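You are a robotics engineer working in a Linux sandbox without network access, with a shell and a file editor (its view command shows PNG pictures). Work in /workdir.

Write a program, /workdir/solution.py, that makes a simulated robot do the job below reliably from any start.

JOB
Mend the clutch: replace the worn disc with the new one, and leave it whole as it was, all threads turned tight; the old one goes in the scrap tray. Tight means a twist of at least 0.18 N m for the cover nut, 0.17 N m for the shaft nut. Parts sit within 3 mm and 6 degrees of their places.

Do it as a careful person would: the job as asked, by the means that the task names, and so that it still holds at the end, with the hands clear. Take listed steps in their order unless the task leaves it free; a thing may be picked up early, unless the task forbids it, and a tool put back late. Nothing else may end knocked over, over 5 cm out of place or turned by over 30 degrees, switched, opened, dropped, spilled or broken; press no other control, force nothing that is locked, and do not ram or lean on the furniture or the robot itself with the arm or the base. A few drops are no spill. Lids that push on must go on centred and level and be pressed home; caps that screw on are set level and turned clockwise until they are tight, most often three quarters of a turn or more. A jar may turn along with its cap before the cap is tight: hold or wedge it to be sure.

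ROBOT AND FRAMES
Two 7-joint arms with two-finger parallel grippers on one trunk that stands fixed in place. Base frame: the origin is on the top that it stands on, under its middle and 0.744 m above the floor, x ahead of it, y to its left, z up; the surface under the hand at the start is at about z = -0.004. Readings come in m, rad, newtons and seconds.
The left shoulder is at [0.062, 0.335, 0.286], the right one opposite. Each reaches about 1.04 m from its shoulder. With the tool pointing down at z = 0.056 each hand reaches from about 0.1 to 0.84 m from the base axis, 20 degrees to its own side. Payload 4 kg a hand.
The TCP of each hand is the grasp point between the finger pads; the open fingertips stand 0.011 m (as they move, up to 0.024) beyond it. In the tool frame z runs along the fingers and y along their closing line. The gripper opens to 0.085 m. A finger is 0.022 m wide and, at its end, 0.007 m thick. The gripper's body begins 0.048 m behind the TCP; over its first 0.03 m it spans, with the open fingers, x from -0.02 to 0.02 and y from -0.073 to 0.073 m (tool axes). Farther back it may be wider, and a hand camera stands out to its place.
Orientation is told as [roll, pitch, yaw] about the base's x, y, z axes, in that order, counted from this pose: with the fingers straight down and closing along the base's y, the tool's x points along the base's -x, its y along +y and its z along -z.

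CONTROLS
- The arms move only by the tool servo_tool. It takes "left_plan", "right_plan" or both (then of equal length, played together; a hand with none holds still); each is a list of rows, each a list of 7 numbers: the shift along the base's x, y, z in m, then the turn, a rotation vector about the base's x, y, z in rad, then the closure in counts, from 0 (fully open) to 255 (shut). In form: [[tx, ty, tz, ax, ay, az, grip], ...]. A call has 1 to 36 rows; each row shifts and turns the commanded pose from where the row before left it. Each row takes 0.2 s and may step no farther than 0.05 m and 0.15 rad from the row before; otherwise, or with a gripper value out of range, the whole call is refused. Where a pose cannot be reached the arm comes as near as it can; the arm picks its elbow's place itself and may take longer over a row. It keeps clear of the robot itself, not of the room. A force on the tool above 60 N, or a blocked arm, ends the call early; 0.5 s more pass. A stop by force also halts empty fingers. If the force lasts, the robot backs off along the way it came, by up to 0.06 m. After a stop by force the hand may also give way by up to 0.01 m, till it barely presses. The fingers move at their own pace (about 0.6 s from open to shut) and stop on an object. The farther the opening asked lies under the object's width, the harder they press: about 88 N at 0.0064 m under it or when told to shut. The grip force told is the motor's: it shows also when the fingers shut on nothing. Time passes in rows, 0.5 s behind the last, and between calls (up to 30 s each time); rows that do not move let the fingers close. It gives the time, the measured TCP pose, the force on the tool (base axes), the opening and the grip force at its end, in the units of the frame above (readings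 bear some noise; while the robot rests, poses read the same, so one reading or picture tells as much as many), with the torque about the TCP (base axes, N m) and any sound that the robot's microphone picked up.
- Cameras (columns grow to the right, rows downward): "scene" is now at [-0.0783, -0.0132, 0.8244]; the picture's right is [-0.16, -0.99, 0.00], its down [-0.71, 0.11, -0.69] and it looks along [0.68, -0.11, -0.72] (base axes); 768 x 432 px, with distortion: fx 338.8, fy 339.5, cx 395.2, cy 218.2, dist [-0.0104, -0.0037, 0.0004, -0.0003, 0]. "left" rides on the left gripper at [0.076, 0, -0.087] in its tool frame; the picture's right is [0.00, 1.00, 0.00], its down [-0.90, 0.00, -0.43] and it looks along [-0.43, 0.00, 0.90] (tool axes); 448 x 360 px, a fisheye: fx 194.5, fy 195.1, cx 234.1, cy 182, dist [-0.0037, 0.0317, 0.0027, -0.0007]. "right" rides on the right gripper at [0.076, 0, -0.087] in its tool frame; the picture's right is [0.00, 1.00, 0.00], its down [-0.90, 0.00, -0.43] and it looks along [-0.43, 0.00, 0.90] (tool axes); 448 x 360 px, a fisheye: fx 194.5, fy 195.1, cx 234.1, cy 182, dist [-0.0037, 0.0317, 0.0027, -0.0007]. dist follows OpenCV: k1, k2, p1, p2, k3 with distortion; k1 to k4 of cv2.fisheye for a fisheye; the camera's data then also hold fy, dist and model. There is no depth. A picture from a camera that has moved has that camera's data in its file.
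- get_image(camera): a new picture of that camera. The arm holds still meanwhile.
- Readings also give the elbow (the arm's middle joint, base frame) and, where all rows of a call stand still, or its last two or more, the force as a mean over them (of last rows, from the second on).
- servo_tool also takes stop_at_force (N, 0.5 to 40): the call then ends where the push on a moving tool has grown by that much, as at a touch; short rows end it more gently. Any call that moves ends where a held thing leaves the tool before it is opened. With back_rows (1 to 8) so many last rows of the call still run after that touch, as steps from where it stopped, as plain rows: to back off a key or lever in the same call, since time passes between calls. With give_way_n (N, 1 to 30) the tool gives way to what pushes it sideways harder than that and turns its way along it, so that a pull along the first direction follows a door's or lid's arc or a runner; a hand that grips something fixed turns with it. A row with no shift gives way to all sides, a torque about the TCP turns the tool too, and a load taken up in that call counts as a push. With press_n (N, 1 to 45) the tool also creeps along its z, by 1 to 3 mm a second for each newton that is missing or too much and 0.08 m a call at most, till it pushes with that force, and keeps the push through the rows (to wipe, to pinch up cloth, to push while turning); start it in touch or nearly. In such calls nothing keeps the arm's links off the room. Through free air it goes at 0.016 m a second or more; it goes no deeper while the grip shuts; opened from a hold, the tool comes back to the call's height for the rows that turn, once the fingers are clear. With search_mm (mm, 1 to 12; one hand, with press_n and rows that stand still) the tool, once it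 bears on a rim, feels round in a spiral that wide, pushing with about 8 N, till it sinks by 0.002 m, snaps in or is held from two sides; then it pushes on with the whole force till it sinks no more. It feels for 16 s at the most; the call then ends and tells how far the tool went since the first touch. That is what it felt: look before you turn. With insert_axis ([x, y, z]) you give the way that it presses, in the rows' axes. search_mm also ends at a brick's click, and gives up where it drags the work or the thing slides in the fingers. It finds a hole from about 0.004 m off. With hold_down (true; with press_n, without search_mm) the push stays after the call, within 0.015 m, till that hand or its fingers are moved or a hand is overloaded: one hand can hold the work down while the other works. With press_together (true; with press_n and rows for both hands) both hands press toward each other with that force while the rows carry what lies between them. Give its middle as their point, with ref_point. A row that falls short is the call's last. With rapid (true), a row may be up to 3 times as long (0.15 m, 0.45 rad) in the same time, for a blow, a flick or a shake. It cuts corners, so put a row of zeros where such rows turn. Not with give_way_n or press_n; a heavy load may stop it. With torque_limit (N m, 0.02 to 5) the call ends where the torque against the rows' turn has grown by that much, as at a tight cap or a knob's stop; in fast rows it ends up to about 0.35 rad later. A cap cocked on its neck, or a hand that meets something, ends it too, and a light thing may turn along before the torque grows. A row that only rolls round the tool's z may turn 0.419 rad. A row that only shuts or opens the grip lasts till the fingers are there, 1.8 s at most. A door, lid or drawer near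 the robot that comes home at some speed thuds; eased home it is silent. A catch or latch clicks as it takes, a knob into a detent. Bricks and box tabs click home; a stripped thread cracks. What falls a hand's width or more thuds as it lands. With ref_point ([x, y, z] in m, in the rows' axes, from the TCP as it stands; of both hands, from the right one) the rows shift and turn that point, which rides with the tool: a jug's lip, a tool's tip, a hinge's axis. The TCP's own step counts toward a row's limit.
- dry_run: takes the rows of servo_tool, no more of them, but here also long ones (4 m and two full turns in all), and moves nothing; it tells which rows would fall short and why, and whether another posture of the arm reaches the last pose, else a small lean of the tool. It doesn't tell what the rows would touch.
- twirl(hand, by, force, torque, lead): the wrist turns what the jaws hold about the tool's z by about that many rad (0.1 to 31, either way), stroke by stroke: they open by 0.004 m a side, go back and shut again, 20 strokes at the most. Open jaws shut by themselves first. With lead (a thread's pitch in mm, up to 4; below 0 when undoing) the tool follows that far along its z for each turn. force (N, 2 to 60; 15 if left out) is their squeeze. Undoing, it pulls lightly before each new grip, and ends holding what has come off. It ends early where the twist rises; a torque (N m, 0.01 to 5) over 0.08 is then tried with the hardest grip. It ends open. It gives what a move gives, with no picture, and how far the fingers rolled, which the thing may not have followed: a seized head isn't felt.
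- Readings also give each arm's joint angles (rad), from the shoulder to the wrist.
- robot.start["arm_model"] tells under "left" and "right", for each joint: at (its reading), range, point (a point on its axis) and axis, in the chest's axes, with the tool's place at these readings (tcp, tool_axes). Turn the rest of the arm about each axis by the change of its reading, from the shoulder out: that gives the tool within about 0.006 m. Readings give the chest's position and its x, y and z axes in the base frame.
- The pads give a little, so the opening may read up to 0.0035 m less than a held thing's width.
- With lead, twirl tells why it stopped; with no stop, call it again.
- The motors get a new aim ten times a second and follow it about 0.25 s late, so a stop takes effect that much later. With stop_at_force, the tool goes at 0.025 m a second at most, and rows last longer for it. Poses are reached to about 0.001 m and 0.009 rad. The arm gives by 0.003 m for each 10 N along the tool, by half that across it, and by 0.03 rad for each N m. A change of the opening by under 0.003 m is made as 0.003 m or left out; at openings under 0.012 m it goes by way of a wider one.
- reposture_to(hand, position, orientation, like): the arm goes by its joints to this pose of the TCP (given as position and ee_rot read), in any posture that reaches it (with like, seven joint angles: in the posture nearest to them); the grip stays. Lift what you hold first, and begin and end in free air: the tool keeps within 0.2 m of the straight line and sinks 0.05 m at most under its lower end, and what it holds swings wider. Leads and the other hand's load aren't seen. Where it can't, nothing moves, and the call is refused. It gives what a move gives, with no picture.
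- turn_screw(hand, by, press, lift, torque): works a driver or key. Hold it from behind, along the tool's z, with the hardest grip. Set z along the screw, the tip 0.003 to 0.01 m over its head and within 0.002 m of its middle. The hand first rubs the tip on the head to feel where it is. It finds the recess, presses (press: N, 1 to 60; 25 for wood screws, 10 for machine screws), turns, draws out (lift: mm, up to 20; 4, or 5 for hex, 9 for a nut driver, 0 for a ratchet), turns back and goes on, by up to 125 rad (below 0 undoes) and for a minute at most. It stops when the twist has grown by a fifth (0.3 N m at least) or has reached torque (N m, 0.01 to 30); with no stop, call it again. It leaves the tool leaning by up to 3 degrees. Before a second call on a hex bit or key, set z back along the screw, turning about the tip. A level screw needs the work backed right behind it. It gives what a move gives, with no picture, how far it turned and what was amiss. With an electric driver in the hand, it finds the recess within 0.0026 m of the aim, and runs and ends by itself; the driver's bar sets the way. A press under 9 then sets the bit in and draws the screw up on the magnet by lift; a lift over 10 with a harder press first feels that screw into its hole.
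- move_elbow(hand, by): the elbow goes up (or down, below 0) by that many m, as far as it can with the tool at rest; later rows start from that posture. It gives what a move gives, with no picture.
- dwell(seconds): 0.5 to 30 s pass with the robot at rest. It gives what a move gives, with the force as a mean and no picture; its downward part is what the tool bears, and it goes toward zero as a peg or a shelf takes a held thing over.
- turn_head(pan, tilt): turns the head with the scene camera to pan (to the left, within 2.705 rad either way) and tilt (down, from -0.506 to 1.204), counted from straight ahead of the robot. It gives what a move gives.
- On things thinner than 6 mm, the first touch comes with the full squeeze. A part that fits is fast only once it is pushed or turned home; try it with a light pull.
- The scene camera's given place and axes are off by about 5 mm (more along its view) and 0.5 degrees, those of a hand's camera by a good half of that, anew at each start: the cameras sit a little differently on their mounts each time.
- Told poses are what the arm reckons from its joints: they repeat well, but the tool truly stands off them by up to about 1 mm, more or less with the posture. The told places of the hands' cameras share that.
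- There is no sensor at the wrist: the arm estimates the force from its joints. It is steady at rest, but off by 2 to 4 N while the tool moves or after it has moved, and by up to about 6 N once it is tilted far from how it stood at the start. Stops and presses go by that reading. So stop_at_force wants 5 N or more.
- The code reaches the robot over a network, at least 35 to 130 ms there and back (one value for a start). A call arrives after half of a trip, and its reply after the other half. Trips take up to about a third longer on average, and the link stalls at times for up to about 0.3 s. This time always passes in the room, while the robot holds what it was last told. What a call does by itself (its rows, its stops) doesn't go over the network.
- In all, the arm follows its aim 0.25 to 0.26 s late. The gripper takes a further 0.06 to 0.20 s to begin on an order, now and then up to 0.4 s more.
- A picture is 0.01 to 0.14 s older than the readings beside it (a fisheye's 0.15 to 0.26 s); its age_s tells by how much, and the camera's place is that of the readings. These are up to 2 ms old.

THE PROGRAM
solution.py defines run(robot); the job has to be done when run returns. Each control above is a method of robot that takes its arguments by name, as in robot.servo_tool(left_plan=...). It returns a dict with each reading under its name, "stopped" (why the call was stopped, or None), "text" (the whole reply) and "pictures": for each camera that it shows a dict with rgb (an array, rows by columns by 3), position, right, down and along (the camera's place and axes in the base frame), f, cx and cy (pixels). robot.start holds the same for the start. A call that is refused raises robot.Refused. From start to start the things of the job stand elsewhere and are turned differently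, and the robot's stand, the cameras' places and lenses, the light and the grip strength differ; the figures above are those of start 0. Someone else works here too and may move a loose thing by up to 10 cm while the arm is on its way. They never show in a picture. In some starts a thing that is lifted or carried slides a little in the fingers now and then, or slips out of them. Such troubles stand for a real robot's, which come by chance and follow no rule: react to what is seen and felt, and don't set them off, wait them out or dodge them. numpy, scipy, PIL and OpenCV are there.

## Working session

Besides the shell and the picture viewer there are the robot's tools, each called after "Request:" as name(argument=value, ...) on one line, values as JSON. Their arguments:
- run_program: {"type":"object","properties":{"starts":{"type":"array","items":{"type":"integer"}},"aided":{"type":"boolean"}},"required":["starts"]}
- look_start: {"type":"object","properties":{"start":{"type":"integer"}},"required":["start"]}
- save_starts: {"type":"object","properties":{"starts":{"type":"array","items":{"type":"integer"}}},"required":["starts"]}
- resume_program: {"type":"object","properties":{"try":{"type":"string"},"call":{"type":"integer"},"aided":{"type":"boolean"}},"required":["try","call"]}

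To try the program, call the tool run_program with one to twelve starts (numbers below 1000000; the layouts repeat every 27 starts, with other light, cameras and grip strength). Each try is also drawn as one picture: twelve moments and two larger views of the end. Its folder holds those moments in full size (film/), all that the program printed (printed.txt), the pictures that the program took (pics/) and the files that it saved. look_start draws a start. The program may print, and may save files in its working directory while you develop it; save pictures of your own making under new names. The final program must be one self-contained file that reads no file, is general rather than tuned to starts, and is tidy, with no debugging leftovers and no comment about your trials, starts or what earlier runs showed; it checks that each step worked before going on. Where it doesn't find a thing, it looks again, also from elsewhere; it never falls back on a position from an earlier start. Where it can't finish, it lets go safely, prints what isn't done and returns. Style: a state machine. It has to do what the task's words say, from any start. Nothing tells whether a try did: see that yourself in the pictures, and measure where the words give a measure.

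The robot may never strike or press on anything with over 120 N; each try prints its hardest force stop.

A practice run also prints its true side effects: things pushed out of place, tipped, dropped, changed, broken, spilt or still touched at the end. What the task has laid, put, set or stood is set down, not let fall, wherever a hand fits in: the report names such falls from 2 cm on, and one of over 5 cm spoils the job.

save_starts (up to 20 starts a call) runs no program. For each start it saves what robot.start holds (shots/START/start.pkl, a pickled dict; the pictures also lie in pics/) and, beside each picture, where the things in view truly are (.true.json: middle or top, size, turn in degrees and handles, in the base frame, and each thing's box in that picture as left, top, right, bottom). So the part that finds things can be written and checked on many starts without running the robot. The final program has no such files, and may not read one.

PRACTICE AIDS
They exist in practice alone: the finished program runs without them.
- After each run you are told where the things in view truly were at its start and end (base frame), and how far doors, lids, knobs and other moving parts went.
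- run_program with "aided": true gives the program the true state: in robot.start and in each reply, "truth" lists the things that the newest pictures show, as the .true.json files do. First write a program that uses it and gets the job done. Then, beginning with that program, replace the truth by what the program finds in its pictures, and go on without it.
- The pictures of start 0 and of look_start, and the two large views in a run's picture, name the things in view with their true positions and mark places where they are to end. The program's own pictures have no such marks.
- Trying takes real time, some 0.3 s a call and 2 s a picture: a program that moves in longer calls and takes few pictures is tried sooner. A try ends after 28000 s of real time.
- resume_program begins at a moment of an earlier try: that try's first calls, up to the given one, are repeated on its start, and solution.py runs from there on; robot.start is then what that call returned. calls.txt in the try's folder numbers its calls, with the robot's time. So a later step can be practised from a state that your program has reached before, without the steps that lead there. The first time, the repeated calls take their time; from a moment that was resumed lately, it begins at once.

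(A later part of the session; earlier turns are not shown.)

```bash
cd /workdir && sed -n 1,400p src/f_job.py
```

```text
# ---------------------------------------------------------------------------------- the job

TOUR = [(0.42, 0.42), (0.70, 0.45), (0.72, 0.12), (0.48, 0.10), (0.27, 0.13)]      # of the left hand
SECOND_TOUR = [(0.22, 0.62), (0.55, 0.68), (0.85, 0.30), (0.85, 0.0), (0.60, 0.25), (0.30, 0.33)]
SEARCH = [(0, -0.07), (0, 0.07), (-0.12, 0), (0.12, 0), (0, -0.25), (0, 0.25), (-0.3, 0.15), (-0.3, -0.15)]
MEETING = np.array([0.45, 0.0, 0.46])           # where one hand gives a part to the other
SWINGS = np.radians([0, 15, -15, 30, -30, 50, -50, 75, -75, 100, -100, 125, -125])
TILTS = [-0.5, -0.35, 0.0, 0.2, 0.3, 0.38, LEAN, 0.54, 0.61, 0.68, 0.75, 0.85]
HOVER = 0.055
RELAY, TOO_COSTLY = 0.012, 0.4  # planning costs; a pose that only just keeps clear costs GOOD_CLEARANCE
LIGHT, FIRM, HARD = 0.005, 0.008, 0.012         # how far under a part's width the fingers are told to shut


class Job:
    """The state machine: each state is a method that returns the next one."""

    def __init__(self, robot):
        self.robot = robot
        self.room = None
        self.arms = [Arm(robot, side) for side in SHOULDERS]
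        self.grasps = [(arm, tilt) for arm in self.arms for tilt in TILTS]
        self.green = {}                     # the bench's tone in each camera
        self.views = []
        self.worker = self.arm = None       # the arm that works at the clutch; the one now in use
        self.axis, self.size = None, 1.0    # the clutch's place on the bench, and its size
        self.tray = None
        self.new_disc = NEW_DISC.scaled(0.96)
        self.parts, self.agenda = [], []    # the agenda lists (part, the state it is to get into)
        self.part = self.grasp = None       # the part at hand; (arm, tilt) with which it is held
        self.offset = self.marked = None    # where its foot is, and appeared at first, in the tool's axes
        self.forget_failures()

    def forget_failures(self):
        self.failures = 0                   # with the part at hand, as are the following
        self.blocked = []                   # poses in which a step failed
        self.mistaken = []                  # places where it turned out not to be
        self.early = []                     # by how much it touched down too high
        self.retakes = 0

    def run(self):
        state = self.survey
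        while state:
            try:
                state = state()
            except (Trouble, self.robot.Refused) as trouble:
                state = self.after(state, trouble)

    def after(self, state, trouble):
        """The state that follows a step that did not work."""
        part = self.part
        print(f"{state.__name__}{' ' + part.name if part else ''}: {trouble}")
        self.failures += 1
        if isinstance(trouble, Slipped) and apart(self.arm.tcp, part.home) < 0.025:
            part.state, part.place = "askew", part.home + 5 * part.pitch * UP
        elif isinstance(trouble, Slipped):
            part.state, part.place = "lost", self.on_bench(self.arm.tcp)
        elif isinstance(trouble, Missing) and part.state not in ("fitted", "held"):
            part.state, part.place = "lost", self.on_bench(part.place)
            self.mistaken.append(part.place)
        elif part:
            self.blocked.append(self.arm.pose.copy())
        if state == self.give_up:
            return None
        return self.recover if self.failures <= 8 else self.give_up

    # ---- States: looking at the work.

    def survey(self):
        """Looks over the bench, maps it, and finds the clutch, the new disc and the tray."""
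        for arm in self.arms:
            arm.open(FULL_OPEN)
            arm.rise()
            arm.unfold(self.rest_pose(arm))
        views = {"scene": []}
        for tilt in (0.75, 1.15):
            self.robot.turn_head(pan=0.0, tilt=tilt)
            views["scene"].append(View(self.robot.get_image(camera="scene")["pictures"]["scene"]))
        for tour in (TOUR, SECOND_TOUR):
            for arm in self.arms:
                views.setdefault(arm.side, []).extend(self.tour(arm, tour))
            for camera, taken in views.items():
                self.green[camera] = bench_tone(taken)
                for view in taken:
                    view.name_colours(self.green[camera])
            self.views = sum(views.values(), [])
            found = [match_rings(self.views, rings, level_grid([0.5, 0, 0], 0.6, 0.85, 0.005))
                     for rings in (CLUTCH_RINGS, self.new_disc.rings, TRAY_RINGS)]
            if min(score for _, score in found) > 0.75:
                break
        else:
            raise Trouble("the clutch, the new disc and the tray are not all to be seen")
        self.axis, self.new_disc.place, tray = (place for place, _ in found)
        self.room = Room(self.views, [(self.axis, 0.11), (self.new_disc.place, 0.065), (tray, 0.11)])
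        above = min(self.views, key=lambda view: apart(view.origin, tray) + (view.lens["model"] != "fisheye"))
        self.tray = fit_tray(above, tray, np.arange(0.116, 0.17, 0.004)) or Tray(tray)
        self.worker = min(self.arms, key=lambda arm: apart(arm.shoulder, self.axis))
        return self.measure

    def measure(self):
        """Finds the three nuts from close by, the camera's error with them, and the heights by touch."""
        arm = self.use(self.worker)
        arm.open(FULL_OPEN)
        above = arm.facing(self.axis + 0.205 * UP)
        aside = np.append(0.07 * unit(above[3] + np.pi / 2), np.zeros(3))
        leaning = self.best_pose(STACK[-1], (arm, LEAN), self.axis + 0.17 * UP)[0]
        views = []
        for pose in (leaning, above + aside, above - aside, changed(above, roll=2.1), changed(above, roll=-2.1)):
            self.travel(arm, arm.drawn_in(pose))
            views.append(self.look(arm))
        guess = match_rings(views[:1], CLUTCH_RINGS[:2], level_grid(self.axis, 0.06, 0.06, 0.001))[0] + 0.136 * UP
        tops = adjust(views, [guess], [SHAFT_NUT_FACE], 0.014)[0]
        tops = [tops[0], *find_studs(views, tops[0])]
        for reach in (0.005, 0.002):
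            tops, error, misfit = adjust(views, tops, [SHAFT_NUT_FACE] + [COVER_NUT_FACE] * 2, reach)
        self.size = apart(tops[1], tops[2]) / (2 * STUD_RADIUS)
        if misfit > 0.5 or abs(self.size - 1) > 0.15 or apart(tops[1:].mean(0), tops[0]) > 0.003:
            raise Trouble("what is seen there does not fit the clutch")
        arm.camera_error = error
        self.axis = tops[0] - NUT_TOP * self.size * UP
        self.lay_out(tops[1:])
        other = self.other(arm)
        if self.work_cost(other) < self.work_cost(arm) - 0.5:
            self.worker = other
            return self.measure

        nut = self.parts[0]
        arm.open(nut.width + 0.012)
        self.travel(arm, self.over_clutch(nut.grasp(nut.home, above[3], 0.0), nut))
        bench = self.feel_height(nut.home[2]) - PULLEY_TOP * self.size
        if abs(bench - self.axis[2]) > 0.007:
            raise Trouble("the pulley is not felt where it is seen")
        self.axis[2] = self.tray.middle[2] = self.new_disc.place[2] = bench
        self.lay_out(tops[1:])
        for part in sorted(self.parts[:-2], key=lambda part: (part.tilt, -part.extent)):
            part.spot = self.parking_spot(part, (arm, part.tilt))
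        worn, *rest = self.parts[-2::-1]
        at_once = self.route(worn, self.only((arm, LEAN)), "scrapped")[0] < GOOD_CLEARANCE
        self.agenda = [(part, "loose") for part in rest[::-1]] + [(worn, "scrapped" if at_once else "loose")]
        self.agenda += [(part, "fitted") for part in [self.new_disc] + rest] + [(worn, "scrapped")]
        return self.choose

    def lay_out(self, studs):
        """Makes the list of parts, at the measured size and places."""
        self.new_disc = replace(NEW_DISC.scaled(self.size), place=self.new_disc.place)
        self.parts = [part.scaled(self.size) for part in STACK] + [self.new_disc]
        for part in self.parts:
            part.home = self.axis + part.seat * UP
        for nut, stud in zip(self.cover_nuts, studs):
            nut.home[:2] = stud[:2]
        for part in self.parts[:-1]:
            part.place = part.home.copy()

    def work_cost(self, arm):
        return sum(self.best_pose(part, (arm, part.tilt), part.home)[1] for part in self.parts)

    # ---- States: the work itself.

    def choose(self):
        """Takes the next thing on the agenda."""
        while self.agenda[0][0].state == self.agenda[0][1]:
            if len(self.agenda) == 1:
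                return self.finish
            self.agenda.pop(0)
            self.forget_failures()
        self.part = self.agenda[0][0]
        return {"fitted": self.take_off, "askew": self.take_off, "loose": self.pick_up, "held": self.deliver,
                "lost": self.search, "started": self.tighten}[self.part.state]

    def take_off(self):
        """Takes a part off the clutch and lifts it clear."""
        part, arm = self.part, self.use(self.worker)
        was_askew = part.state == "askew"
        pose = self.reach_in(part, self.pose_at_clutch(part, part.place))
        if part.pitch:
            pose = self.centre_on(part, pose)
            if not was_askew:
                self.note_axis(part)
            self.unscrew(part, pose)
        else:
            arm.grip(part.width, FIRM)
        self.take_hold(part, arm, part.tilt)
        if arm.creep(self.clear_height(part, arm.pose), force=25):
            raise Trouble("it sticks")
        return self.retake if was_askew and self.agenda[0][1] == "fitted" else self.choose

    def pick_up(self):
        """Looks at a loose part, takes it and lifts it."""
        part = self.part
        cost, grasp, _ = self.route(part, self.grasp_costs(part, part.place), self.agenda[0][1])
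        if cost > TOO_COSTLY:
            raise Trouble("it is out of reach")
        arm, tilt = grasp
        self.use(arm).open(FULL_OPEN)
        self.travel(arm, arm.drawn_in(changed(self.best_pose(part, grasp, part.place)[0], HOVER)))
        view = self.look(arm)
        part.place = self.find(part, view)
        if part in self.cover_nuts and shows_sleeve(view, part) != part.on_its_head:
            part.note_turned_over()
            part.place = self.find(part, view)
        pose = self.best_pose(part, grasp, part.place, as_now=True)[0]
        if part.ears:
            pose[5] = self.roll_along(find_ears(view, part.place, part), pose)
        arm.open(part.width + (0.009 if self.blocked else 0.016))
        arm.line(changed(pose, part.height - part.floor + 0.012))
        pose = self.lower_to(pose)
        if tilt == 0 and self.room_around(part, part.place) > part.radius + 0.022:
            self.centre_on(part, pose)
        else:
            arm.grip(part.width, FIRM)
        self.take_hold(part, arm, tilt)
        arm.line(changed(arm.pose, 0.02), step=0.015)
        return self.turn_over if part.on_its_head else self.deliver

    def turn_over(self):
        """Hands a nut that is held by its sleeve to the other arm, which takes its head and stands it up."""
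        nut, (giver, tilt) = self.part, self.grasp
        taker, way = self.other(giver), -np.sign(giver.shoulder[1]) * np.pi / 2
        across = np.append(unit(way), np.zeros(3))
        self.travel(giver, giver.facing(MEETING - 0.2 * across[:3], tilt))
        self.fly(giver, np.array([*MEETING, way - np.sign(way) * tilt, np.pi / 2, -way]))
        depth = nut.height - nut.floor - 0.001 - finger_tip(2 * nut.skirt)
        pose = np.array([*(giver.tcp + giver.axes @ self.offset), -way, np.pi / 2, 0.0]) - depth * across
        taker.open(2 * nut.skirt + 0.016)
        self.fly(taker, pose + 0.12 * across)
        taker.line(pose, step=0.01)
        try:
            taker.grip(2 * nut.skirt, FIRM)
            giver.open(nut.width + 0.014)
            nut.note_turned_over()
            self.grasp, self.offset, taker.load = (taker, 0.0), nut.grasp(np.zeros(3), 0.0, 0.0)[:3], nut.width
        finally:
            self.arm = self.grasp[0]
            idle = self.other(self.arm)
            idle.open(0.045)
            idle.line(idle.pose + (0.12 if idle is taker else -0.12) * across, step=0.02)
            self.rest(idle)
        return self.retake

    def deliver(self):
        """Decides where the held part goes: to its goal, or first onto the bench."""
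        part, wanted = self.agenda[0]
        if wanted != "loose":
            part.spot = self.route(part, self.only(self.grasp), wanted)[2]
        elif part.spot is None:
            part.spot = self.parking_spot(part, self.grasp)
        return self.park if part.spot is not None else self.scrap if wanted == "scrapped" else self.fit

    def park(self):
        """Stands the held part on its spot on the bench."""
        part = self.part
        pose = self.best_pose(part, self.grasp, part.spot)[0]
        self.travel(self.arm, self.arm.drawn_in(changed(pose, HOVER)))
        self.set_down(pose, 0.006)
        return self.choose

    def scrap(self):
        """Lays the worn disc in the middle of the tray, and sees that it is there."""
        part, arm = self.part, self.arm
        expected = self.tray
        self.travel(arm, arm.drawn_in(changed(self.best_pose(part, self.grasp, expected.middle)[0], HOVER)))
        self.tray = (fit_tray(self.look(arm), expected.middle, [expected.side])
                     or replace(expected, middle=self.look_for(TRAY_RINGS, expected.middle)))
        if apart(self.tray.middle, expected.middle) > 0.015:
            return self.deliver
        self.set_down(self.best_pose(part, self.grasp, self.tray.middle, as_now=True)[0], 0.012)
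        arm.open(FULL_OPEN)
        arm.line(arm.drawn_in(changed(arm.pose, 0.05)))
        if not lies_in_tray(self.look(arm), part):
            raise Trouble("it does not lie in the tray")
        part.state = "scrapped"
        return self.choose

    def fit(self):
        """Lowers the held part onto its shaft or stud."""
        part, arm = self.part, self.arm
        pose = self.pose_at_clutch(part, part.home)
        self.travel(arm, self.over_clutch(pose, part))
        view = self.look(arm)
        if np.linalg.norm(self.seen_in_hand(view) - self.marked) > max(0.0025, 0.4 * part.bore) and self.retakes < 2:
            print(f"the {part.name} has slid in the fingers: taking it anew")
            self.retakes += 1
            return self.retake
        if part.ears:
            turn = self.stud_angle - find_ear_holes(view, arm.tcp + arm.axes @ self.offset, self.stud_angle, self.size)
            pose[5] += turn
        pose[:3] = part.home - tool_axes(pose) @ self.offset
        entry = changed(pose, self.clear_height(part, pose) - pose[2] - 0.006)
        arm.line(entry)
        self.sink_into_place(part, pose)
        if part.pitch:
            self.find_thread(part, pose)
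            part.state, part.place = "started", part.home.copy()
            return self.tighten
        arm.open(part.width + 0.012)
        part.state, part.place = "fitted", part.home.copy()
        self.withdraw()
        return self.choose

    def retake(self):
        """Puts the held part down again, to get a new hold on it."""
        self.part.spot = self.parking_spot(self.part, self.grasp)
        return self.park

    def tighten(self):
        """Runs a nut down, turns it on with ever more squeeze until it is tight, and feels that it is down."""
        nut, arm = self.part, self.use(self.worker)
        pose = self.pose_at_clutch(nut, nut.home + 0.0015 * UP)
        if apart(arm.pose, pose) > 0.005 or arm.pose[2] > pose[2] + 0.015:
            self.reach_in(nut, pose)
        low, high = self.roll_range(pose)
        twists = [0.0]
        while min(twists[-2:]) < 0.25 and (len(twists) - 1) * (high - low) < THREAD:
            twists.append(self.stroke(nut, rolled(pose, high), high - low, LIGHT))
        for squeeze in (LIGHT, FIRM, HARD, HARD, HARD):
            twist = np.mean([self.stroke(nut, changed(pose, roll=0.4), 0.8, squeeze) for _ in range(5)])
            if twist > (TIGHT if squeeze == HARD else WELL_TIGHT):
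                break
        arm.line(changed(pose, nut.height - nut.floor + 0.012))
        arm.open(nut.width / 2)
        proud = self.feel_height(nut.home[2] + nut.height) - nut.home[2] - nut.height
        nut.place = nut.home + max(proud, 0.0) * UP
        self.withdraw()
        if proud > 0.003:
            nut.state = "askew"
            raise Trouble("it does not run down")
        if twist < TIGHT:
            raise Trouble("it does not get tight")
        nut.state = "fitted"
        return self.choose

    def search(self):
        """Looks for a part that has slipped away or is not where it was."""
        part = self.part

        def handicap(places):
            doubt = sum(0.15 * (apart(places, place) < 0.015) for place in self.mistaken)
            return doubt + 2.0 * (self.room_around(part, places) <= 0)

        part.state, part.place = "loose", self.look_for(part.rings, part.place, handicap)
        return self.choose

    def recover(self):
        """Gets the hand out of the way after a step that did not work."""
        if not self.agenda:
            return self.measure if self.worker else self.survey
        if not self.arm.load and self.arm.opening < self.part.width:
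            self.arm.open(max(self.arm.reading("opening"), self.part.width) + 0.012)
        self.withdraw()
        return self.retake if self.arm.load else self.choose

    def finish(self):
        for arm in self.arms:
            self.rest(arm)
        print("The new disc is in, the nuts are tight and the worn disc lies in the scrap tray.")

    def give_up(self):
        """Lets go safely, and tells what is left undone."""
        left = [f"the {part.name} is not {state}" for part, state in dict(self.agenda).items() if part.state != state]
        print("Not done:", "; ".join(left) or ("the arms are not at rest" if self.agenda else "nothing was changed"))
        if self.part:
            if self.arm.load:
                self.arm.creep(self.axis[2])
            self.arm.open(self.arm.reading("opening") + 0.012)
            self.withdraw()
        if self.arm:
            self.rest(self.arm)

    # ---- Steps at the clutch.

    @property
    def cover_nuts(self):
        return [part for part in self.parts if part.name == COVER_NUT.name]

    @property
    def stud_angle(self):
        x, y, _ = self.cover_nuts[1].home - self.cover_nuts[0].home
        return np.arctan2(y, x)

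    @staticmethod
    def roll_along(angle, pose):
        """The roll at which the fingers close along a level direction."""
        return (angle - pose[3] - 0.3) % np.pi - np.pi / 2 + 0.3

    def pose_at_clutch(self, part, place):
        pose = self.best_pose(part, (self.worker, part.tilt), place)[0]
        if part.ears:
            pose[5] = self.roll_along(self.stud_angle, pose)
        return pose

    def clear_height(self, part, pose):
        """The TCP's height at which the held part is just clear of what it goes on."""
        top = part.seat + 0.012 if part in self.cover_nuts else SHAFT_TOP * self.size
        return self.axis[2] + top + 0.01 + part.grasp(np.zeros(3), pose[3], pose[4])[2]

    def over_clutch(self, pose, part):
        """The pose above pose in which hand and part can move across the clutch."""
        height = self.axis[2] + NUT_TOP * self.size + 0.012 + part.grasp(np.zeros(3), pose[3], pose[4])[2]
        return self.worker.drawn_in(changed(pose, height - pose[2]))
```

```bash
cd /workdir && sed -n 400,780p src/f_job.py
```

```text
    def reach_in(self, part, pose):
        """Brings the open fingers around a part on the clutch."""
        arm = self.worker
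        arm.open(part.width + (0.01 if part.pitch else 0.014))
        if apart(arm.pose, pose) > 0.002 or abs(arm.pose[2] - pose[2]) > 0.01:
            self.travel(arm, self.over_clutch(pose, part))
            if part.state != "askew":
                arm.line(changed(pose, part.height - part.floor + 0.005))
        return self.lower_to(pose)

    def lower_to(self, pose):
        """Lowers the open fingers to pose, or to just above what they meet. Returns the pose they get to."""
        arm = self.arm
        if arm.creep(pose[2]) and arm.pose[2] > pose[2] + 0.001:
            pose = changed(pose, arm.pose[2] + 0.0015 - pose[2])
            self.blocked.append(pose)
            arm.line(pose)
        return pose

    def withdraw(self):
        """Raises the hand from a part: over the clutch, clear of it."""
        arm = self.arm
        height = arm.pose[2] + 0.03
        if apart(arm.pose, self.axis) < 0.12:
            height = max(self.over_clutch(arm.pose, self.part)[2], arm.pose[2])
        arm.line(arm.drawn_in(changed(arm.pose, min(0.03, height - arm.pose[2]))), step=0.02)
        arm.line(arm.drawn_in(changed(arm.pose, height - arm.pose[2])), step=0.02)

    def feel_height(self, expected):
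        """The height of what is under the finger tips, by touch."""
        arm = self.worker
        tips = finger_tip(arm.reading("opening"))
        if not arm.creep(expected + tips - 0.013):
            raise Trouble("nothing is felt where it should be")
        height = arm.tcp[2] - tips
        arm.line(changed(arm.pose, 0.004))
        return height

    def roll_range(self, pose):
        """How far the hand can roll both ways at a nut."""
        limits = []
        for end in (-ROLL, ROLL):
            rolls = np.linspace(pose[5], end, 15)
            poses = np.array([rolled(changed(pose, 0.01), roll) for roll in rolls])
            free = np.cumprod(self.room.clearance(self.worker, poses, POSTS) > 0).sum()
            limits.append(rolls[max(free - 1, 3)])
        return limits

    def comes_free(self):
        """Whether the gripped nut follows a light pull."""
        arm, start = self.worker, self.worker.tcp[2]
        pull = max(start + 0.003 - arm.aim[2], 0.0025)
        arm.nudge(pull)
        if arm.tcp[2] - start > 0.0016:
            return True
        arm.nudge(-pull)
        return False

    def unscrew(self, nut, pose):
        """Turns the gripped nut until it comes free, and ends holding it."""
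        arm = self.worker
        low, high = self.roll_range(pose)
        for _ in range(int(1.5 * THREAD / (high - low)) + 1):
            arm.grip(nut.width, HARD)
            turn = high - arm.pose[5]
            rise = nut.pitch * turn / (2 * np.pi)
            arm.roll(turn, rise)
            pose[2] += rise
            nut.place[2] += rise
            before = arm.tcp[2]
            if self.comes_free():
                nut.place[2] += arm.tcp[2] - before
                return
            arm.open(nut.width + 0.009)
            arm.roll(low - high)
            arm.line(rolled(pose, low))
        raise Trouble("it does not come off")

    def stroke(self, nut, start, turn, squeeze):
        """Turns a nut clockwise once, the fingers slipping on it when it is tight. Returns the twist."""
        arm = self.worker
        if arm.opening < nut.width:
            arm.open(nut.width + 0.009)
        if abs(start[5] - arm.pose[5]) > 0.1:
            arm.roll(start[5] - arm.pose[5])
        arm.line(start)
        arm.grip(nut.width, squeeze)
        arm.roll(-turn, -nut.pitch * turn / (2 * np.pi))
        loaded = arm.reading("torque")[2]
        arm.open(nut.width + 0.009)
        return loaded - arm.reading("torque")[2]

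    def sink_into_place(self, part, pose):
        """Lowers the held part to its seat, or a nut to its thread, feeling for the way where it catches."""
        arm = self.worker
        for attempt in range(6):
            arm.creep(pose[2] - 0.006)
            left = arm.pose[2] - pose[2]
            if left < part.slack:
                return
            if part.ears and left < 0.02 and attempt % 2 == 0:
                self.wiggle()
            else:
                arm.feel_for_hole()
        raise Trouble("it does not go into place")

    def wiggle(self):
        """Turns the cover to and fro under a light push, until its ears drop over the studs."""
        arm = self.worker
        start, middle = arm.tcp[2], arm.pose[5]
        arm.nudge(-0.003)
        for turn in (0.012, -0.012, 0.025, -0.025, 0.04, -0.04, 0.055, -0.055, 0.0):
            arm.roll(middle + turn - arm.pose[5], step=0.008)
            if start - arm.tcp[2] > 0.0015:
                return

    def find_thread(self, nut, pose):
        """Turns a nut that rests on its stud, without letting go, until the thread holds it."""
        arm = self.worker
        low, high = self.roll_range(pose)
        for attempt in range(5):
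            arm.nudge(0.001)
            arm.roll(high - arm.pose[5])
            arm.creep(pose[2])
            if attempt % 2:
                arm.feel_for_hole()
            arm.nudge(-0.0015)
            arm.roll(low - arm.pose[5], -nut.pitch * (high - low) / (2 * np.pi))
            if not self.comes_free():
                return
        raise Trouble("the thread does not take")

    # ---- Steps with a part in the fingers.

    def centre_on(self, part, pose):
        """Grips across and then along: this centres a loose part, and tells where a fixed one is."""
        arm, pose = self.arm, pose.copy()
        opening = arm.opening
        for roll in (-np.pi / 2, 0.0):
            arm.open(opening)
            arm.line(changed(pose, roll=roll))
            arm.grip(part.width, FIRM)
            closing = arm.axes[:2, 1]
            pose[:2] += closing * ((arm.tcp - pose[:3])[:2] @ closing)
        part.place[:2] = pose[:2]
        return pose

    def take_hold(self, part, arm, tilt):
        """Notes how the gripped part sits in the fingers."""
        self.grasp, arm.load, part.state = (arm, tilt), part.width, "held"
        self.offset = arm.axes.T @ (part.place - arm.tcp)
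        self.marked = self.seen_in_hand(self.look(arm))
        if tilt:
            self.offset = self.marked * [1, 0, 1]

    def seen_in_hand(self, view):
        arm = self.arm
        return arm.axes.T @ (view.fit_circles(arm.tcp + arm.axes @ self.offset, self.part.circles, 0.008) - arm.tcp)

    def set_down(self, pose, slack):
        """Lowers the held part until it stands, lets go and draws back.

        An early touch means that something lies there, or, if it comes as early elsewhere,
        that the part has slid down in the fingers.
        """
        part, arm = self.part, self.arm
        arm.line(changed(pose, 0.028), step=0.012)
        if not arm.creep(pose[2] - 0.012, force=6):
            raise Trouble("nothing is felt under it")
        early = arm.pose[2] - pose[2]
        if early > slack and not any(abs(early - before) < 0.002 for before in self.early):
            self.early.append(early)
            raise Trouble("it touches down too early")
        part.place = self.on_bench(arm.tcp + arm.axes @ self.offset)
        arm.open(part.width + 0.014)
        part.state = "loose"
        self.withdraw()

    # ---- Looking.

    def look(self, arm):
        view = arm.look()
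        view.name_colours(self.green[arm.side])
        return view

    def tour(self, arm, stops):
        """Pictures from above the clutter at stops, which are mirrored for the right arm."""
        views = []
        for x, y in stops:
            self.fly(arm, arm.drawn_in(arm.facing([x, y * np.sign(arm.shoulder[1]), 0.38], 0.55)))
            views.append(arm.look())
        self.fly(arm, self.rest_pose(arm))
        return views

    @staticmethod
    def find(part, view):
        """The exact place of a loose part, from close by."""
        grid = level_grid(part.place, part.radius + 0.04, part.radius + 0.04, 0.002)
        place, score = match_rings([view], part.rings, grid, 2.0 * (apart(grid, part.place) > 0.018))
        if score < 0.62:
            raise Missing("it is not where it was")
        return view.fit_circles(place, part.circles, 0.005)

    def look_for(self, rings, around, handicap=lambda places: 0.0):
        """The place of a pattern near around, looked for from ever more sides."""
        views, grid = [], level_grid(around, 0.6, 0.6, 0.003)
        handicaps = handicap(grid)
        for x, y in SEARCH:
            point = np.clip(around + (x, y, 0), [0.25, -0.8, -1], [0.9, 0.8, 1])
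            arm = self.arm
            if not arm.load:
                if apart(point, arm.shoulder) > apart(point, self.other(arm).shoulder) + 0.15:
                    arm = self.use(self.other(arm))
                arm.open(FULL_OPEN)
            self.travel(arm, arm.viewpoint(point))
            views.append(self.look(arm))
            place, score = match_rings(views, rings, grid, handicaps)
            if len(views) > 1 and score > max(1.02 - 0.06 * len(views), 0.6):
                return place
        raise Trouble("it is nowhere to be seen")

    # ---- Planning.

    def on_bench(self, point):
        return np.array([point[0], point[1], self.axis[2]])

    def columns(self, but=None, clutch=True):
        """The tall things that are not in the map."""
        x, y, z = self.axis
        columns = POSTS + [(x, y, 0.03, z + 0.145 * self.size), (x, y, 0.095, z + 0.077 * self.size)] * clutch
        for part in self.parts:
            place = part.place if part.state == "loose" else part.spot
            if part is not but and part.height > 0.03 and place is not None:
                columns.append((*place[:2], part.width / 2, z + part.height))
        return columns

    def best_pose(self, part, grasp, places, as_now=False):
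        """For each place, the roomiest pose in which grasp holds the part there, and its cost.

        With as_now, the hand keeps its heading if it can.
        """
        arm, tilt = grasp
        places = np.asarray(places)
        poses = part.grasp(places[..., None, :], arm.azimuth(places)[..., None] + SWINGS * (tilt != 0), tilt)
        poses[..., 5] = np.clip(SWINGS, -1.3, 2.2) * (tilt == 0)
        trials = [poses] + [arm.drawn_in(changed(poses, rise)) for rise in (HOVER, 0.12, 0.18)]
        trials += [changed(poses, roll=-np.pi / 2)] * (tilt == 0)
        on_bench = bool(np.all(places[..., 2] < self.axis[2] + 0.02))
        room = self.room.clearance(arm, np.stack(trials), self.columns(but=part, clutch=on_bench)).min(0)
        if on_bench and (part.ears or not part.flared):
            outermost = max(part.ears - 0.008, part.radius + 0.011) * unit(poses[..., 3] + poses[..., 5] + np.pi / 2)
            free = np.minimum(*(self.room_around(part, places[..., None, :] + way * outermost) for way in (-1, 1)))
            room = np.minimum(room, 2 * free - 0.03 if part.ears else free + 0.008)
        cost = np.maximum(GOOD_CLEARANCE - room, 0) ** 2 / GOOD_CLEARANCE + 0.002 * (abs(SWINGS) + abs(tilt - part.tilt))
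        for pose in self.blocked:
            cost = cost + 0.012 * ((apart(poses, pose) < 0.02) & (abs(poses - pose)[..., 3:] @ [1, 3, 1] < 0.6))
        if as_now:
            cost = cost + 0.05 * abs(poses - arm.pose)[..., 3:].sum(-1)
        best = cost.argmin(-1)[..., None]
        return np.take_along_axis(poses, best[..., None], -2)[..., 0, :], np.take_along_axis(cost, best, -1)[..., 0]

    def room_around(self, part, points):
        """How far it is from points on the bench, or in the tray, to anything but the part."""
        gaps = [self.room.free_radius(points), abs(self.tray.gap(points)), apart(points, self.axis) - 0.08 * self.size]
        gaps += [apart(points, other.place) - other.radius
                 for other in self.parts if other is not part and other.state == "loose"]
        return np.min(gaps, axis=0)

    def gap_to_parts(self, part, spots):
        """The gap between the part at spots and the other parts, or the room that is kept for them."""
        gaps = [apart(spots, self.axis) - 0.1 * self.size]
        for other in self.parts:
            place = other.place if other.state == "loose" else other.spot
            if other is not part and place is not None:
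                gaps.append(apart(spots, place) - other.extent)
        return np.min(gaps, axis=0) - part.extent

    def free_spots(self, part):
        """Places on the bare bench with room for the part and for fingers around it."""
        spots = level_grid([0.56, 0.0, self.axis[2]], 0.44, 0.8, 0.02).reshape(-1, 3)
        margin = 0.012 if part.flared else 0.026
        return spots[(self.room.free_radius(spots) > max(part.radius + 0.012, 0.045))
                     & (self.tray.gap(spots) > part.extent + margin) & (self.gap_to_parts(part, spots) > margin)]

    def spot_costs(self, part, grasp, spots):
        arm, tilt = grasp
        costs = np.full(len(spots), np.inf)
        near = apart(spots, arm.shoulder) < REACH[1] - 0.012 + WRIST_TO_TCP * abs(np.sin(tilt))
        costs[near] = self.best_pose(part, grasp, spots[near])[1] if near.any() else []
        for pose in self.blocked:
            costs += 0.1 * (apart(spots, pose) < part.extent + 0.05)
        cramped = np.maximum(0.065 - self.room.free_radius(spots), 0)
        crowded = np.maximum(0.06 - self.gap_to_parts(part, spots), 0) * (not part.flared)
        return costs + 0.01 * apart(spots, self.axis) + 0.5 * cramped + 0.03 * crowded

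    def parking_spot(self, part, grasp):
        spots = self.free_spots(part)
        shared = apart(spots, self.other(grasp[0]).shoulder) < 0.95      # kept free for handing over
        costs = self.spot_costs(part, grasp, spots) + 0.01 * shared
        if min(costs, default=np.inf) > TOO_COSTLY:
            raise Trouble("there is no room to put it down")
        return spots[costs.argmin()]

    def grasp_costs(self, part, place):
        return np.array([self.best_pose(part, grasp, place)[1] for grasp in self.grasps])

    def only(self, grasp):
        return np.array([0.0 if other == grasp else np.inf for other in self.grasps])

    def route(self, part, starts, wanted):
        """How to get a part fitted or scrapped, given the cost of having it in each grasp.

        Returns the cost, the grasp, and the spot where it is to be put down for another grasp, if it is.
        """
        ends = self.grasp_costs(part, self.tray.middle) if wanted == "scrapped" else self.only((self.worker, part.tilt))
        onward, spots = ends, self.free_spots(part)
        toll = RELAY * (1 if part.tilt else 3)
        if (starts + ends).min() > toll and len(spots):
            there = np.array([self.spot_costs(part, grasp, spots) for grasp in self.grasps])
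            for _ in range(2):
                by_spot = there + (there + onward[:, None]).min(0) + toll
                onward = np.minimum(ends, by_spot.min(1))
        best = (starts + onward).argmin()
        spot = None if onward[best] == ends[best] else spots[by_spot[best].argmin()]
        return starts[best] + onward[best], self.grasps[best], spot

    # ---- Travelling.

    def other(self, arm):
        return self.arms[1 - self.arms.index(arm)]

    def use(self, arm):
        """Makes way for an arm."""
        if self.arm is not arm:
            self.rest(self.other(arm))
        self.arm = arm
        return arm

    @staticmethod
    def rest_pose(arm):
        aside = 0.53 * unit(1.15 * np.sign(arm.shoulder[1]))
        return arm.facing(arm.shoulder * [1, 1, 0] + aside + SAFE_HEIGHT * UP, 0.3)

    def rest(self, arm):
        if apart(arm.pose, self.rest_pose(arm)) > 0.02:
            self.travel(arm, self.rest_pose(arm))

    @staticmethod
    def fly(arm, goal):
        """Moves above all clutter."""
        for leg in arm.legs(goal, max(arm.pose[2], goal[2])):
            arm.follow(leg)
        arm.raise_elbow()

    def travel(self, arm, goal):
        """Goes to a pose by the lowest way that keeps clear of things."""
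        arm.raise_elbow()
        if arm.twisted:
            self.fly(arm, arm.drawn_in(changed(arm.pose, SAFE_HEIGHT - arm.pose[2])))
            arm.unfold(self.rest_pose(arm))
        load = None
        if arm.load:
            load = (self.part.extent, self.part.grasp(np.zeros(3), 0.0, self.grasp[1])[2])
        lowest, columns, ways = max(arm.pose[2], goal[2]), self.columns(but=self.part), []
        for height in np.arange(lowest, max(lowest, SAFE_HEIGHT) + 0.001, 0.025):
            legs = arm.legs(goal, height)
            room = self.room.clearance(arm, np.vstack(legs + [goal[None]]), columns, load)
            ways.append(((np.maximum(GOOD_CLEARANCE - room, 0) ** 2).sum() + 0.004 * height, room.min(), legs))
        _, room, legs = min(ways, key=lambda way: way[0])
        if room < -0.5:
            raise Trouble("there is no way for the arm")
        for leg in legs:
            arm.follow(leg)
            arm.raise_elbow()


def run(robot):
    Job(robot).run()
```

```bash
cd /workdir && cat ed.py build.sh all.sh lg.sh rs.sh; echo ------; cat dev/hook.py; echo -----; cat mock.py; ls dev runs | head -80
```

```text
def sub(f,old,new,n=1):
    f='src/'+{'a':'a_head','b':'b_vision','c':'c_room','d':'d_arm','e':'e_parts','f':'f_job'}[f]+'.py' if len(f)==1 else f
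    s=open(f).read(); assert s.count(old)>=1,(f,old); open(f,'w').write(s.replace(old,new) if n==0 else s.replace(old,new,n))
def between(f,a,b,new):
    f='src/'+{'a':'a_head','b':'b_vision','c':'c_room','d':'d_arm','e':'e_parts','f':'f_job'}[f]+'.py' if len(f)==1 else f
    s=open(f).read(); i=s.index(a); j=s.index(b,i) if b else len(s); open(f,'w').write(s[:i]+new+s[j:])
#!/bin/bash
cd /workdir; cat src/[a-f]_*.py > core.py
if [ "$1" = final ]; then cp core.py solution.py; else cat core.py dev/hook.py > solution.py; fi
python3 -m py_compile solution.py && wc -l solution.py
./build.sh >/dev/null; (python3 mock.py $(seq 0 13) > /tmp/a.txt 2>&1 & python3 mock.py $(seq 14 26) > /tmp/b.txt 2>&1; wait) ; cat /tmp/a.txt /tmp/b.txt | uniq -c | cut -c6-260
#!/bin/bash
# lg.sh run start [from-pattern] [n]: brief log, or the lines after a pattern
f=$(ls -d runs/*$1_start$2 | tail -1)/log.txt
if [ -z "$3" ]; then grep -E '^(==|!!|Trace|[A-Za-z]*Error|  File)' $f | grep -v '^== deliver' | sed 's/^== //; s/ t=/ /; s/ call / #/' | tr '\n' ';' | cut -c1-3500; echo
else grep -m${5:-1} -A${4:-30} -E "$3" $f | tail -n $((${4:-30}+1)) | sed "s/{'stopped.*//" | cut -c1-200; fi
#!/bin/bash
# rs.sh RUN_start PATTERN [extra file] [python lines]: build a resuming solution; prints the call
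cd /workdir; ./build.sh >/dev/null; n=$(grep -m1 -E "^== $2" runs/$1/log.txt | sed 's/.*call //')
echo "_RESUME = ('/workdir/runs/$1/states.pkl', $n)" >> solution.py; [ -n "$3" ] && cat $3 >> solution.py; echo -e "$4" >> solution.py; python3 -m py_compile solution.py; echo "resume $1 at $n"
------


# ======== development hook ========
import builtins as _b, pickle as _pk, time as _time, traceback as _tb
_log = open('log.txt', 'w'); _rec = []; _J = [None]; _T = {}
np.set_printoptions(suppress=True, linewidth=200)
def _w(*a): _b.print(*a, file=_log, flush=True)
def print(*a): _w('!!', *a); _b.print(*a)
def _mm(v): return '[' + ' '.join('%.1f' % (1000 * x) for x in np.ravel(v)) + ']'
def _truth(name, near=None):
    ts = [t for t in _T.get('now', []) if t['name'] == name and 'centre' in t]
    if not ts: return ''
    t = min(ts, key=lambda t: apart(t['centre'], near)) if near is not None else ts[0]
    return 'T%s y%s t%s' % ('[%.0f %.0f %.0f]' % tuple(1000 * x for x in [*t['centre'][:2], t['foot_top_z'][0]]), int(t['yaw']), t.get('tilt'))
_NAMES = {'pulley': 'belt pulley', 'spacer': 'spacer collar', 'cover': 'clutch cover', 'spring': 'clutch spring'}
class _Robot:
    def __init__(s, r): s.r = r; s.start = r.start; s.Refused = r.Refused; s.n = 0; s.t = 0; s.pics = 0; s.tr = ''
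    def __getattr__(s, name):
        def call(**k):
            s.n += 1
            try: o = getattr(s.r, name)(**k)
            except s.r.Refused as e: _w('#%d REFUSED' % s.n, name, e); s.n -= 1; raise
            if o.get('truth'): _T['now'] = o['truth']
            _rec.append((name, k, {a: ({c: {x: cv2.imencode('.png', y)[1] if x == 'rgb' else y for x, y in p.items()} for c, p in b.items()} if a == 'pictures' else b) for a, b in o.items()}))
            J = _J[0]
            if name == 'get_image':
                s.pics += 1; _w('#%d pic %d %s' % (s.n, s.pics, k['camera'])); return o
            s.t = o['time_s']
            h = 'left' if 'left_plan' in k else 'right' if 'right_plan' in k else k.get('hand')
            if h:
                plan = np.array(k.get(h + '_plan', [[0] * 7])); opt = ' '.join('%s=%s' % (a[:6], b) for a, b in k.items() if 'plan' not in a and name == 'servo_tool') + name * (name != 'servo_tool')
                tr = _truth(_NAMES.get(J.part.name, J.part.name), o[h + '_position']) if J and J.part else ''
                ex = {a: b for a, b in o.items() if not a.startswith(('left', 'right', 'chest', 'head', 'stopped')) and a not in ('text', 'truth', 'pictures', 'time_s', 'stopped') and b}
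                d = plan[:, :3].sum(0); d = _mm(d) if abs(d[:2]).max() > 5e-4 else 'z%.1f' % (1000 * d[2]) if abs(d[2]) > 1e-4 else ''
                _w(' '.join(('#%d %s %s %s %s> %s F%.0f,%.0f,%.0f Tz%.2f w%.1f g%.0f %s %s %s' % (s.n, h[0], d, 'r%.2f' % plan[:, 5].sum() if abs(plan[:, 5].sum()) > .004 else '', opt, _mm(o[h + '_position']), *o[h + '_force'], o[h + '_torque'][2], o[h + '_opening'] * 1000, o[h + '_finger_force'], tr if tr != s.tr else '', (o['stopped'] or '').replace(' (%s hand)' % h, '').replace('the force on the tool changed by as much as was asked', 'TOUCH').split('; the commanded')[0][:150], ex or '')).split())); s.tr = tr
            return o
        return call
_states = {}
def _dump(J, state):
    if not J.agenda: return
    d = {k: v for k, v in J.__dict__.items() if not callable(v) and k not in ('robot', 'room', 'arms', 'grasps', 'views', 'worker', 'arm', 'parts', 'agenda', 'part', 'grasp', 'new_disc')}
    d['tray'] = J.tray.__dict__
    _states[J.robot.n] = _pk.dumps((d, [{k: v for k, v in a.__dict__.items() if k not in ('robot', 'reply')} for a in J.arms], [p.__dict__ for p in J.parts],
        [(J.parts.index(p), s) for p, s in J.agenda], J.parts.index(J.part), J.arms.index(J.worker), J.arms.index(J.arm), J.grasp and (J.arms.index(J.grasp[0]), J.grasp[1])))
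    if 'views' not in _states:
        _states['views'] = [(dict(v.lens, rgb=cv2.imencode('.png', v.lens['rgb'])[1]), cv2.imencode('.png', v.seen)[1]) for v in J.views]
def _restore(J, path, call):
    S = _pk.load(open(path, 'rb')); d, arms, parts, agenda, part, worker, arm, grasp = _pk.loads(S[call]); J.__dict__.update(d)
    J.tray = Tray(**J.tray) if isinstance(J.tray, dict) else Tray(J.tray, J.tray_side)
    for a, x in zip(J.arms, arms): a.__dict__.update(x)
    J.parts = [p.scaled(J.size) for p in STACK + [NEW_DISC]]
    for p, x in zip(J.parts, parts): p.__dict__.update({k: v for k, v in x.items() if k in ('state', 'home', 'place', 'spot') or k in ('width', 'skirt') and x['skirt'] or not hasattr(p, k)})
    J.new_disc = J.parts[-1]; J.agenda = [(J.parts[i], s) for i, s in agenda]; J.part = J.parts[part]; J.worker = J.arms[worker]; J.arm = J.arms[arm]; J.grasp = grasp and (J.arms[grasp[0]], grasp[1])
    n = (len(S['views']) - 2) // 2
    for (lens, seen), cam in zip(S['views'], ['scene'] * 2 + ['left'] * n + ['right'] * n):
        v = View(dict(lens, rgb=cv2.imdecode(lens['rgb'], 1))); v.seen = cv2.imdecode(seen, 0); v.name_colours(J.green[cam]); J.views.append(v)
    J.tray.yaw = fit_tray(min(J.views[2:], key=lambda v: apart(v.origin, J.tray.middle)), J.tray.middle, [J.tray.side]).yaw; J.room = Room(J.views, S['known']); J.robot.n = call
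_room_init = Room.__init__
def _room(self, views, known): _states['known'] = _pk.loads(_pk.dumps(known)); _room_init(self, views, known)
Room.__init__ = _room
def _state(f):
    def g(self):
        _w('== %s %s t=%.0f call %d' % (f.__name__, self.part.name if self.part else '', self.robot.t, self.robot.n))
        _dump(self, f.__name__)
        r = f(self)
        if f.__name__ == 'survey': _w('  found', _mm(self.axis), _mm(self.new_disc.place), self.tray)
        if f.__name__ == 'measure': _w('  size %.3f' % self.size, _mm(self.axis), _mm(self.worker.camera_error), [_mm(p.home[:2]) for p in self.cover_nuts])
        return r
    g.__name__ = f.__name__
    return g
for _n in 'survey measure take_off pick_up turn_over deliver park scrap fit retake tighten search recover finish give_up'.split() + list(globals().get('_MORE', [])):
    if hasattr(Job, _n): setattr(Job, _n, _state(getattr(Job, _n)))
def _show(owner, name, fmt):
    f = getattr(owner, name) if owner else globals()[name]
    def g(*a, **k):
        r = f(*a, **k); _w('  ..', name, fmt(r, a)); return r
    setattr(owner, name, g) if owner else globals().__setitem__(name, g)
_show(Job, 'seen_in_hand', lambda r, a: _mm(r) + ' offset ' + _mm(a[0].offset))
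_show(Job, 'centre_on', lambda r, a: _mm(r[:3]) + ' from ' + _mm(a[2][:3]))
_show(Job, 'stroke', lambda r, a: '%.2f' % r)
_show(Job, 'feel_height', lambda r, a: _mm([r - a[1]]))
_show(None, 'lies_in_tray', lambda r, a: r)
_show(Job, 'find', lambda r, a: _mm(r) + ' edge %.2f' % a[1].edge_strength(r[None], a[0].circles)[0]); Job.find = staticmethod(Job.find)
_show(Job, 'roll_range', lambda r, a: np.round(r, 1))
_show(Job, 'route', lambda r, a: (round(float(r[0]), 3), r[1][0].side, r[1][1], None if r[2] is None else _mm(r[2])))
_show(Job, 'parking_spot', lambda r, a: (a[1].name, _mm(r[:2])))
_show(None, 'match_rings', lambda r, a: _mm(r[0]) + ' %.2f' % r[1])
_show(None, 'adjust', lambda r, a: _mm(r[0]) + ' %.2f' % r[2])
_show(None, 'fit_tray', lambda r, a: r)
_show(None, 'find_ear_holes', lambda r, a: '%.2f deg off' % np.degrees(r - a[2]))
_run = run
def run(robot):
    r = _Robot(robot); _J[0] = J = Job(r)
    if '_RESUME' in globals(): _restore(J, *_RESUME); J.survey = J.choose
    try: _MAIN(J) if '_MAIN' in globals() else J.run()
    except Exception: _w(_tb.format_exc()); raise
    finally: _pk.dump((dict(robot.start, pictures=None), _rec), open('rec.pkl', 'wb')); _pk.dump(_states, open('states.pkl', 'wb'))
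-----
"""offline dry run of the whole job on the survey dataset, checked against the true things"""
import sys,os,time,pickle,traceback; sys.path.insert(0,'dev')
from data import load,cam
exec(open('core.py').read())
TT=pickle.load(open('truth.pkl','rb'))
src=open('t5.py').read(); exec(src[src.index('def Rof'):src.index('DISC=')])
class Refused(Exception): pass
class R:
    Refused=Refused
    def __init__(s):
        s.st={}; s.t=0
        for h,y in(('left',.1),('right',-.35)): s.st.update({h+'_position':[.45,y,.37],h+'_ee_rot':[0,0,0],h+'_opening':.085,h+'_finger_force':0,h+'_torque':[0,0,0],h+'_force':[0,0,0],h+'_elbow':[0,0,.7],h+'_joint angles':[0]*7})
        s.st['stopped']=None; s.st['text']=''; s.start=dict(s.st); s.touch=None
    def servo_tool(s,**k):
        h='left' if 'left_plan' in k else 'right'; P=np.array(k[h+'_plan']); assert 1<=len(P)<=36
        p=np.array(s.st[h+'_position']); Q=Rotation.from_euler('xyz',s.st[h+'_ee_rot']); s.st['stopped']=None
        for r in P:
            assert np.linalg.norm(r[:3])<=.05,r
            z=Q.as_matrix()[:,2]; assert np.linalg.norm(r[3:6])<=(.419 if np.linalg.norm(np.cross(z,r[3:6]))<2e-3 else .15),r
            p=p+r[:3]; Q=Rotation.from_rotvec(r[3:6])*Q
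            if 'stop_at_force' in k and s.touch is not None and p[2]<s.touch: p[2]=s.touch; s.st['stopped']='touch'; break
        s.t+=.5+.2*len(P)
        s.st[h+'_position']=p.tolist(); s.st[h+'_ee_rot']=Q.as_euler('xyz').tolist()
        w=.085*(1-P[-1,6]/255); part=s.J.part; pw=part and (2*part.skirt if part.on_its_head and h!=s.J.arm.side else part.width); g=part is not None and w<pw
        s.st[h+'_opening']=pw if g else w; s.st[h+'_finger_force']=50*g; s.st[h+'_torque']=[0,0,.5*g]
        arm=s.J.arms[h=='right']
        return dict(s.st)
    def reposture_to(s,hand,position,orientation,like):
        s.st[hand+'_position']=position; s.st[hand+'_ee_rot']=orientation; return dict(s.st)
    def move_elbow(s,hand,by): return dict(s.st)
def main(s,verbose):
    T=TT[s]; r=R(); J=r.J=Job(r); G=globals()
    z0=T['new disc'][0]['foot_top_z'][0]; ax=np.array([*T['shaft nut'][0]['centre'][:2],z0]); size=apart(*[t['centre'] for t in T['cover nut']][:2])/.16
    disc=np.array([*T['new disc'][0]['centre'][:2],z0]); tray=np.array([*T['scrap tray top'][0]['top'][:2],z0])
    cache=f'/tmp/room{s}.pkl'
    if not os.path.exists(cache):
        import glob; D={}; exec(open('ds.py').read(),D)
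        run=[f[5:] for f in sorted(glob.glob('runs/01[567]_*')+glob.glob('runs/020_*')) if int(f.split('start')[1])%27==s][-1]
        pickle.dump(Room(list(D['shots'](run,want=lambda st,n:st in('survey','take_off')))[:12],((ax,.11),(disc,.065),(tray,.11))).__dict__,open(cache,'wb'))
    TR=Tray(tray,T['scrap tray'][0]['size'][0] if 'scrap tray' in T else .15,np.radians(T['scrap tray top'][0]['yaw']))
    J.room=Room.__new__(Room); J.room.__dict__=pickle.load(open(cache,'rb'))
    LP=np.vstack([leaf(t) for t in T['leaflet']])
    small=[t for k,v in T.items() for t in v if 'centre' in t and k not in('leaflet','new disc','clutch cover','belt pulley','cover nut','shaft nut','scrap tray','square mast') and max(t['size'][:2])<.12]
    from scipy.spatial import cKDTree; tree=cKDTree(LP); worst={}; cur=['']; log=[]; SP=[]
    def survey():
        for a in J.arms: a.open(FULL_OPEN); a.unfold(J.rest_pose(a))
        J.axis,J.new_disc.place,J.tray=ax.copy(),disc.copy(),TR
        J.worker=min(J.arms,key=lambda a:apart(a.shoulder,ax)); r.touch=z0+PULLEY_TOP*size+finger_tip(.042); return J.measure
    flips=[1]*('F' in os.environ)
    J.survey=survey; J.look=lambda a:None
    tops=np.array([ax+NUT_TOP*size*UP]+[[*t['centre'][:2],z0+COVER_NUT_TOP*size] for t in T['cover nut'][:2]])
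    G.update(match_rings=lambda *a,**k:(ax,1),adjust=lambda v,p,f,re:(tops[:len(p)],np.zeros(6),.1),find_studs=lambda *a:tops[1:],fit_tray=lambda *a:TR,shows_sleeve=lambda *a:bool(flips and flips.pop()),find_ears=lambda *a:J.stud_angle,find_ear_holes=lambda v,p,a,s:a)
    J.seen_in_hand=lambda *v:J.offset; J.find=lambda p,*a:p.place
    G['lies_in_tray']=lambda *a:True; fh=J.feel_height
    def feel(h): r.touch=h+finger_tip(J.worker.opening); x=fh(h); r.touch=None; return x
    J.feel_height=feel
    J.comes_free=lambda:cur[0].startswith('take_off')
    sd=J.set_down
    def set_down(pose,*a):
        r.touch=pose[2]; sd(pose,*a); r.touch=None; p=J.part; SP.append((pose,p.extent))
        d=min([apart(t['centre'],pose)-max(t['size'][:2])/2 for t in small]+[9]); dl=apart(LP[LP[:,2]<.08],pose).min()
        log.append('%s%s%.1f@%.2f,%.2f'%(p.name[:8],J.arm.side[0].upper(),pose[4],*pose[:2])+('(!%.0f)'%(1000*(min(d,dl)-p.extent)) if min(d,dl)-p.extent<.015 else ''))
    J.set_down=set_down
    def check(arm,poses):
        c,rad,ok=arm.balls(poses); g=(tree.query(c)[0]-rad).min()
        if not ok.all(): g=-1
        worst[cur[0]]=min(worst.get(cur[0],9),g)
        if verbose and g<.012:
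            gg=(tree.query(c)[0]-rad); i,b=np.unravel_index(gg.argmin(),gg.shape); print('   ',arm.side,'true %.0f map %.0f'%(1000*g,1000*(J.room.gap(c)-rad)[i,b]),'row',i,'of',len(poses),'ball',b,c[i,b].round(3),poses[i].round(2))
    fo,cr=Arm.follow,Arm.creep
    def follow(a,poses): check(a,poses); return fo(a,poses)
    def creep(a,h,force=7.,**k): x=cr(a,h,force,**k); check(a,a.pose[None]); return x
    Arm.follow,Arm.creep=follow,creep
    t0=time.process_time(); st=J.survey; n=0
    try:
        while st and n<200:
            n+=1; cur[0]=st.__name__+' '+(J.part.name if J.part else '')
            if st.__name__=='choose': r.touch=None
            if verbose and st.__name__ not in('choose','deliver'): print(cur[0],int(r.t))
            try: st=st()
            except Trouble as e: st=J.after(st,e)
    finally: Arm.follow,Arm.creep=fo,cr
    if 'C' in os.environ:
        w=J.parts[-2]
        for g in J.grasps:
            P,c=J.best_pose(w,g,tray); cc,rad,ok=g[0].balls(P)
            if c<.3: sp=J.free_spots(w); sc=J.spot_costs(w,g,sp); oc=np.min([J.spot_costs(w,h,sp) for h in J.grasps if h[0] is not g[0]],0); k=(sc+oc).argmin(); print(g[0].side,g[1],'%.3f'%c,'map %.0f true %.0f'%(1000*(J.room.gap(cc)-rad).min(),1000*(tree.query(cc)[0]-rad).min()),sp[k].round(2),sc[k].round(3),oc[k].round(3))
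    if 'M' in os.environ:
        room=J.room; im=cv2.applyColorMap((room.top/.3*255).astype('uint8'),cv2.COLORMAP_JET); im[room.top==0]=(90,90,90); im[room.bare>0]=(0,0,0); im[(room.bare>0)&(room.top>0)]=(255,0,255)
        K=4; im=cv2.resize(im,None,fx=K,fy=K,interpolation=0); px=lambda p:tuple(int(c*K+K/2) for c in room.cells(np.array([p[0],p[1],0]))[1::-1])
        sp=level_grid(J.axis,.6,.7,.02).reshape(-1,3); sp=sp[room.free_radius(sp)>.035]
        for q in J.parts: q.spot0,q.spot=q.spot,None
        c=J.best_pose(J.parts[3],(J.worker,0.),sp)[1]
        for p,x in zip(sp,c):
            if x<.2: cv2.circle(im,px(p),1,(0,255,0) if x<.005 else (0,255,255) if x<.02 else (0,0,255),-1)
        for p in LP[LP[:,2]>LP[:,2].max()-.005]: cv2.circle(im,px(p),1,(255,255,255))
        for t in small: cv2.circle(im,px(t['centre']),int(max(t['size'][:2])*50*K),(200,200,100))
        for p,rad in [(ax,.09),(disc,.045),(tray,.075)]: cv2.circle(im,px(p),int(rad*100*K),(255,255,255))
        for p,rad in SP: cv2.circle(im,px(p),int(rad*100*K),(255,100,255),2)
        cv2.imwrite(f'v/m{s}.png',im[::-1,::-1][20:-50])
    bad={k:int(1000*v) for k,v in worst.items() if v<.015}
    print(s,J.worker.side,'cpu %.0f'%(time.process_time()-t0),'min %.0f'%(1000*min(worst.values())),bad,' '.join(log) if verbose or 'L' in os.environ else [l for l in log if '!' in l]+log[7:])
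import builtins
def print(*a):
    if not a[0].__class__==str or not a[0].startswith('The new'): builtins.print(*a)
for s in (map(int,sys.argv[1:]) if len(sys.argv)>1 else range(27)): main(s,'V' in os.environ)
dev:
base.py
data.py
e1.py
e2.py
e3.py
e4.py
e5.py
e6.py
exp1.py
exp2.py
exp3.py
geo.py
hook.py
s1.py

runs:
002_start1
004_start7
005_start7
006_start7
007_start7
008_start7
009_start0
009_start2
009_start7
010_start1
010_start10
010_start11
010_start12
010_start13
010_start14
010_start3
010_start4
010_start5
010_start6
010_start8
010_start9
011_start15
011_start16
011_start17
011_start18
011_start19
011_start20
011_start21
011_start22
011_start23
011_start24
011_start25
011_start26
012_start0
012_start1
012_start3
012_start4
013_start0
013_start1
013_start3
014_start0
014_start1
014_start7
015_start0
015_start7
015_start9
016_start0
016_start12
016_start2
016_start25
016_start3
016_start7
017_start28
017_start29
017_start30
017_start32
017_start37
017_start39
017_start40
017_start42
017_start43
017_start45
017_start48
```

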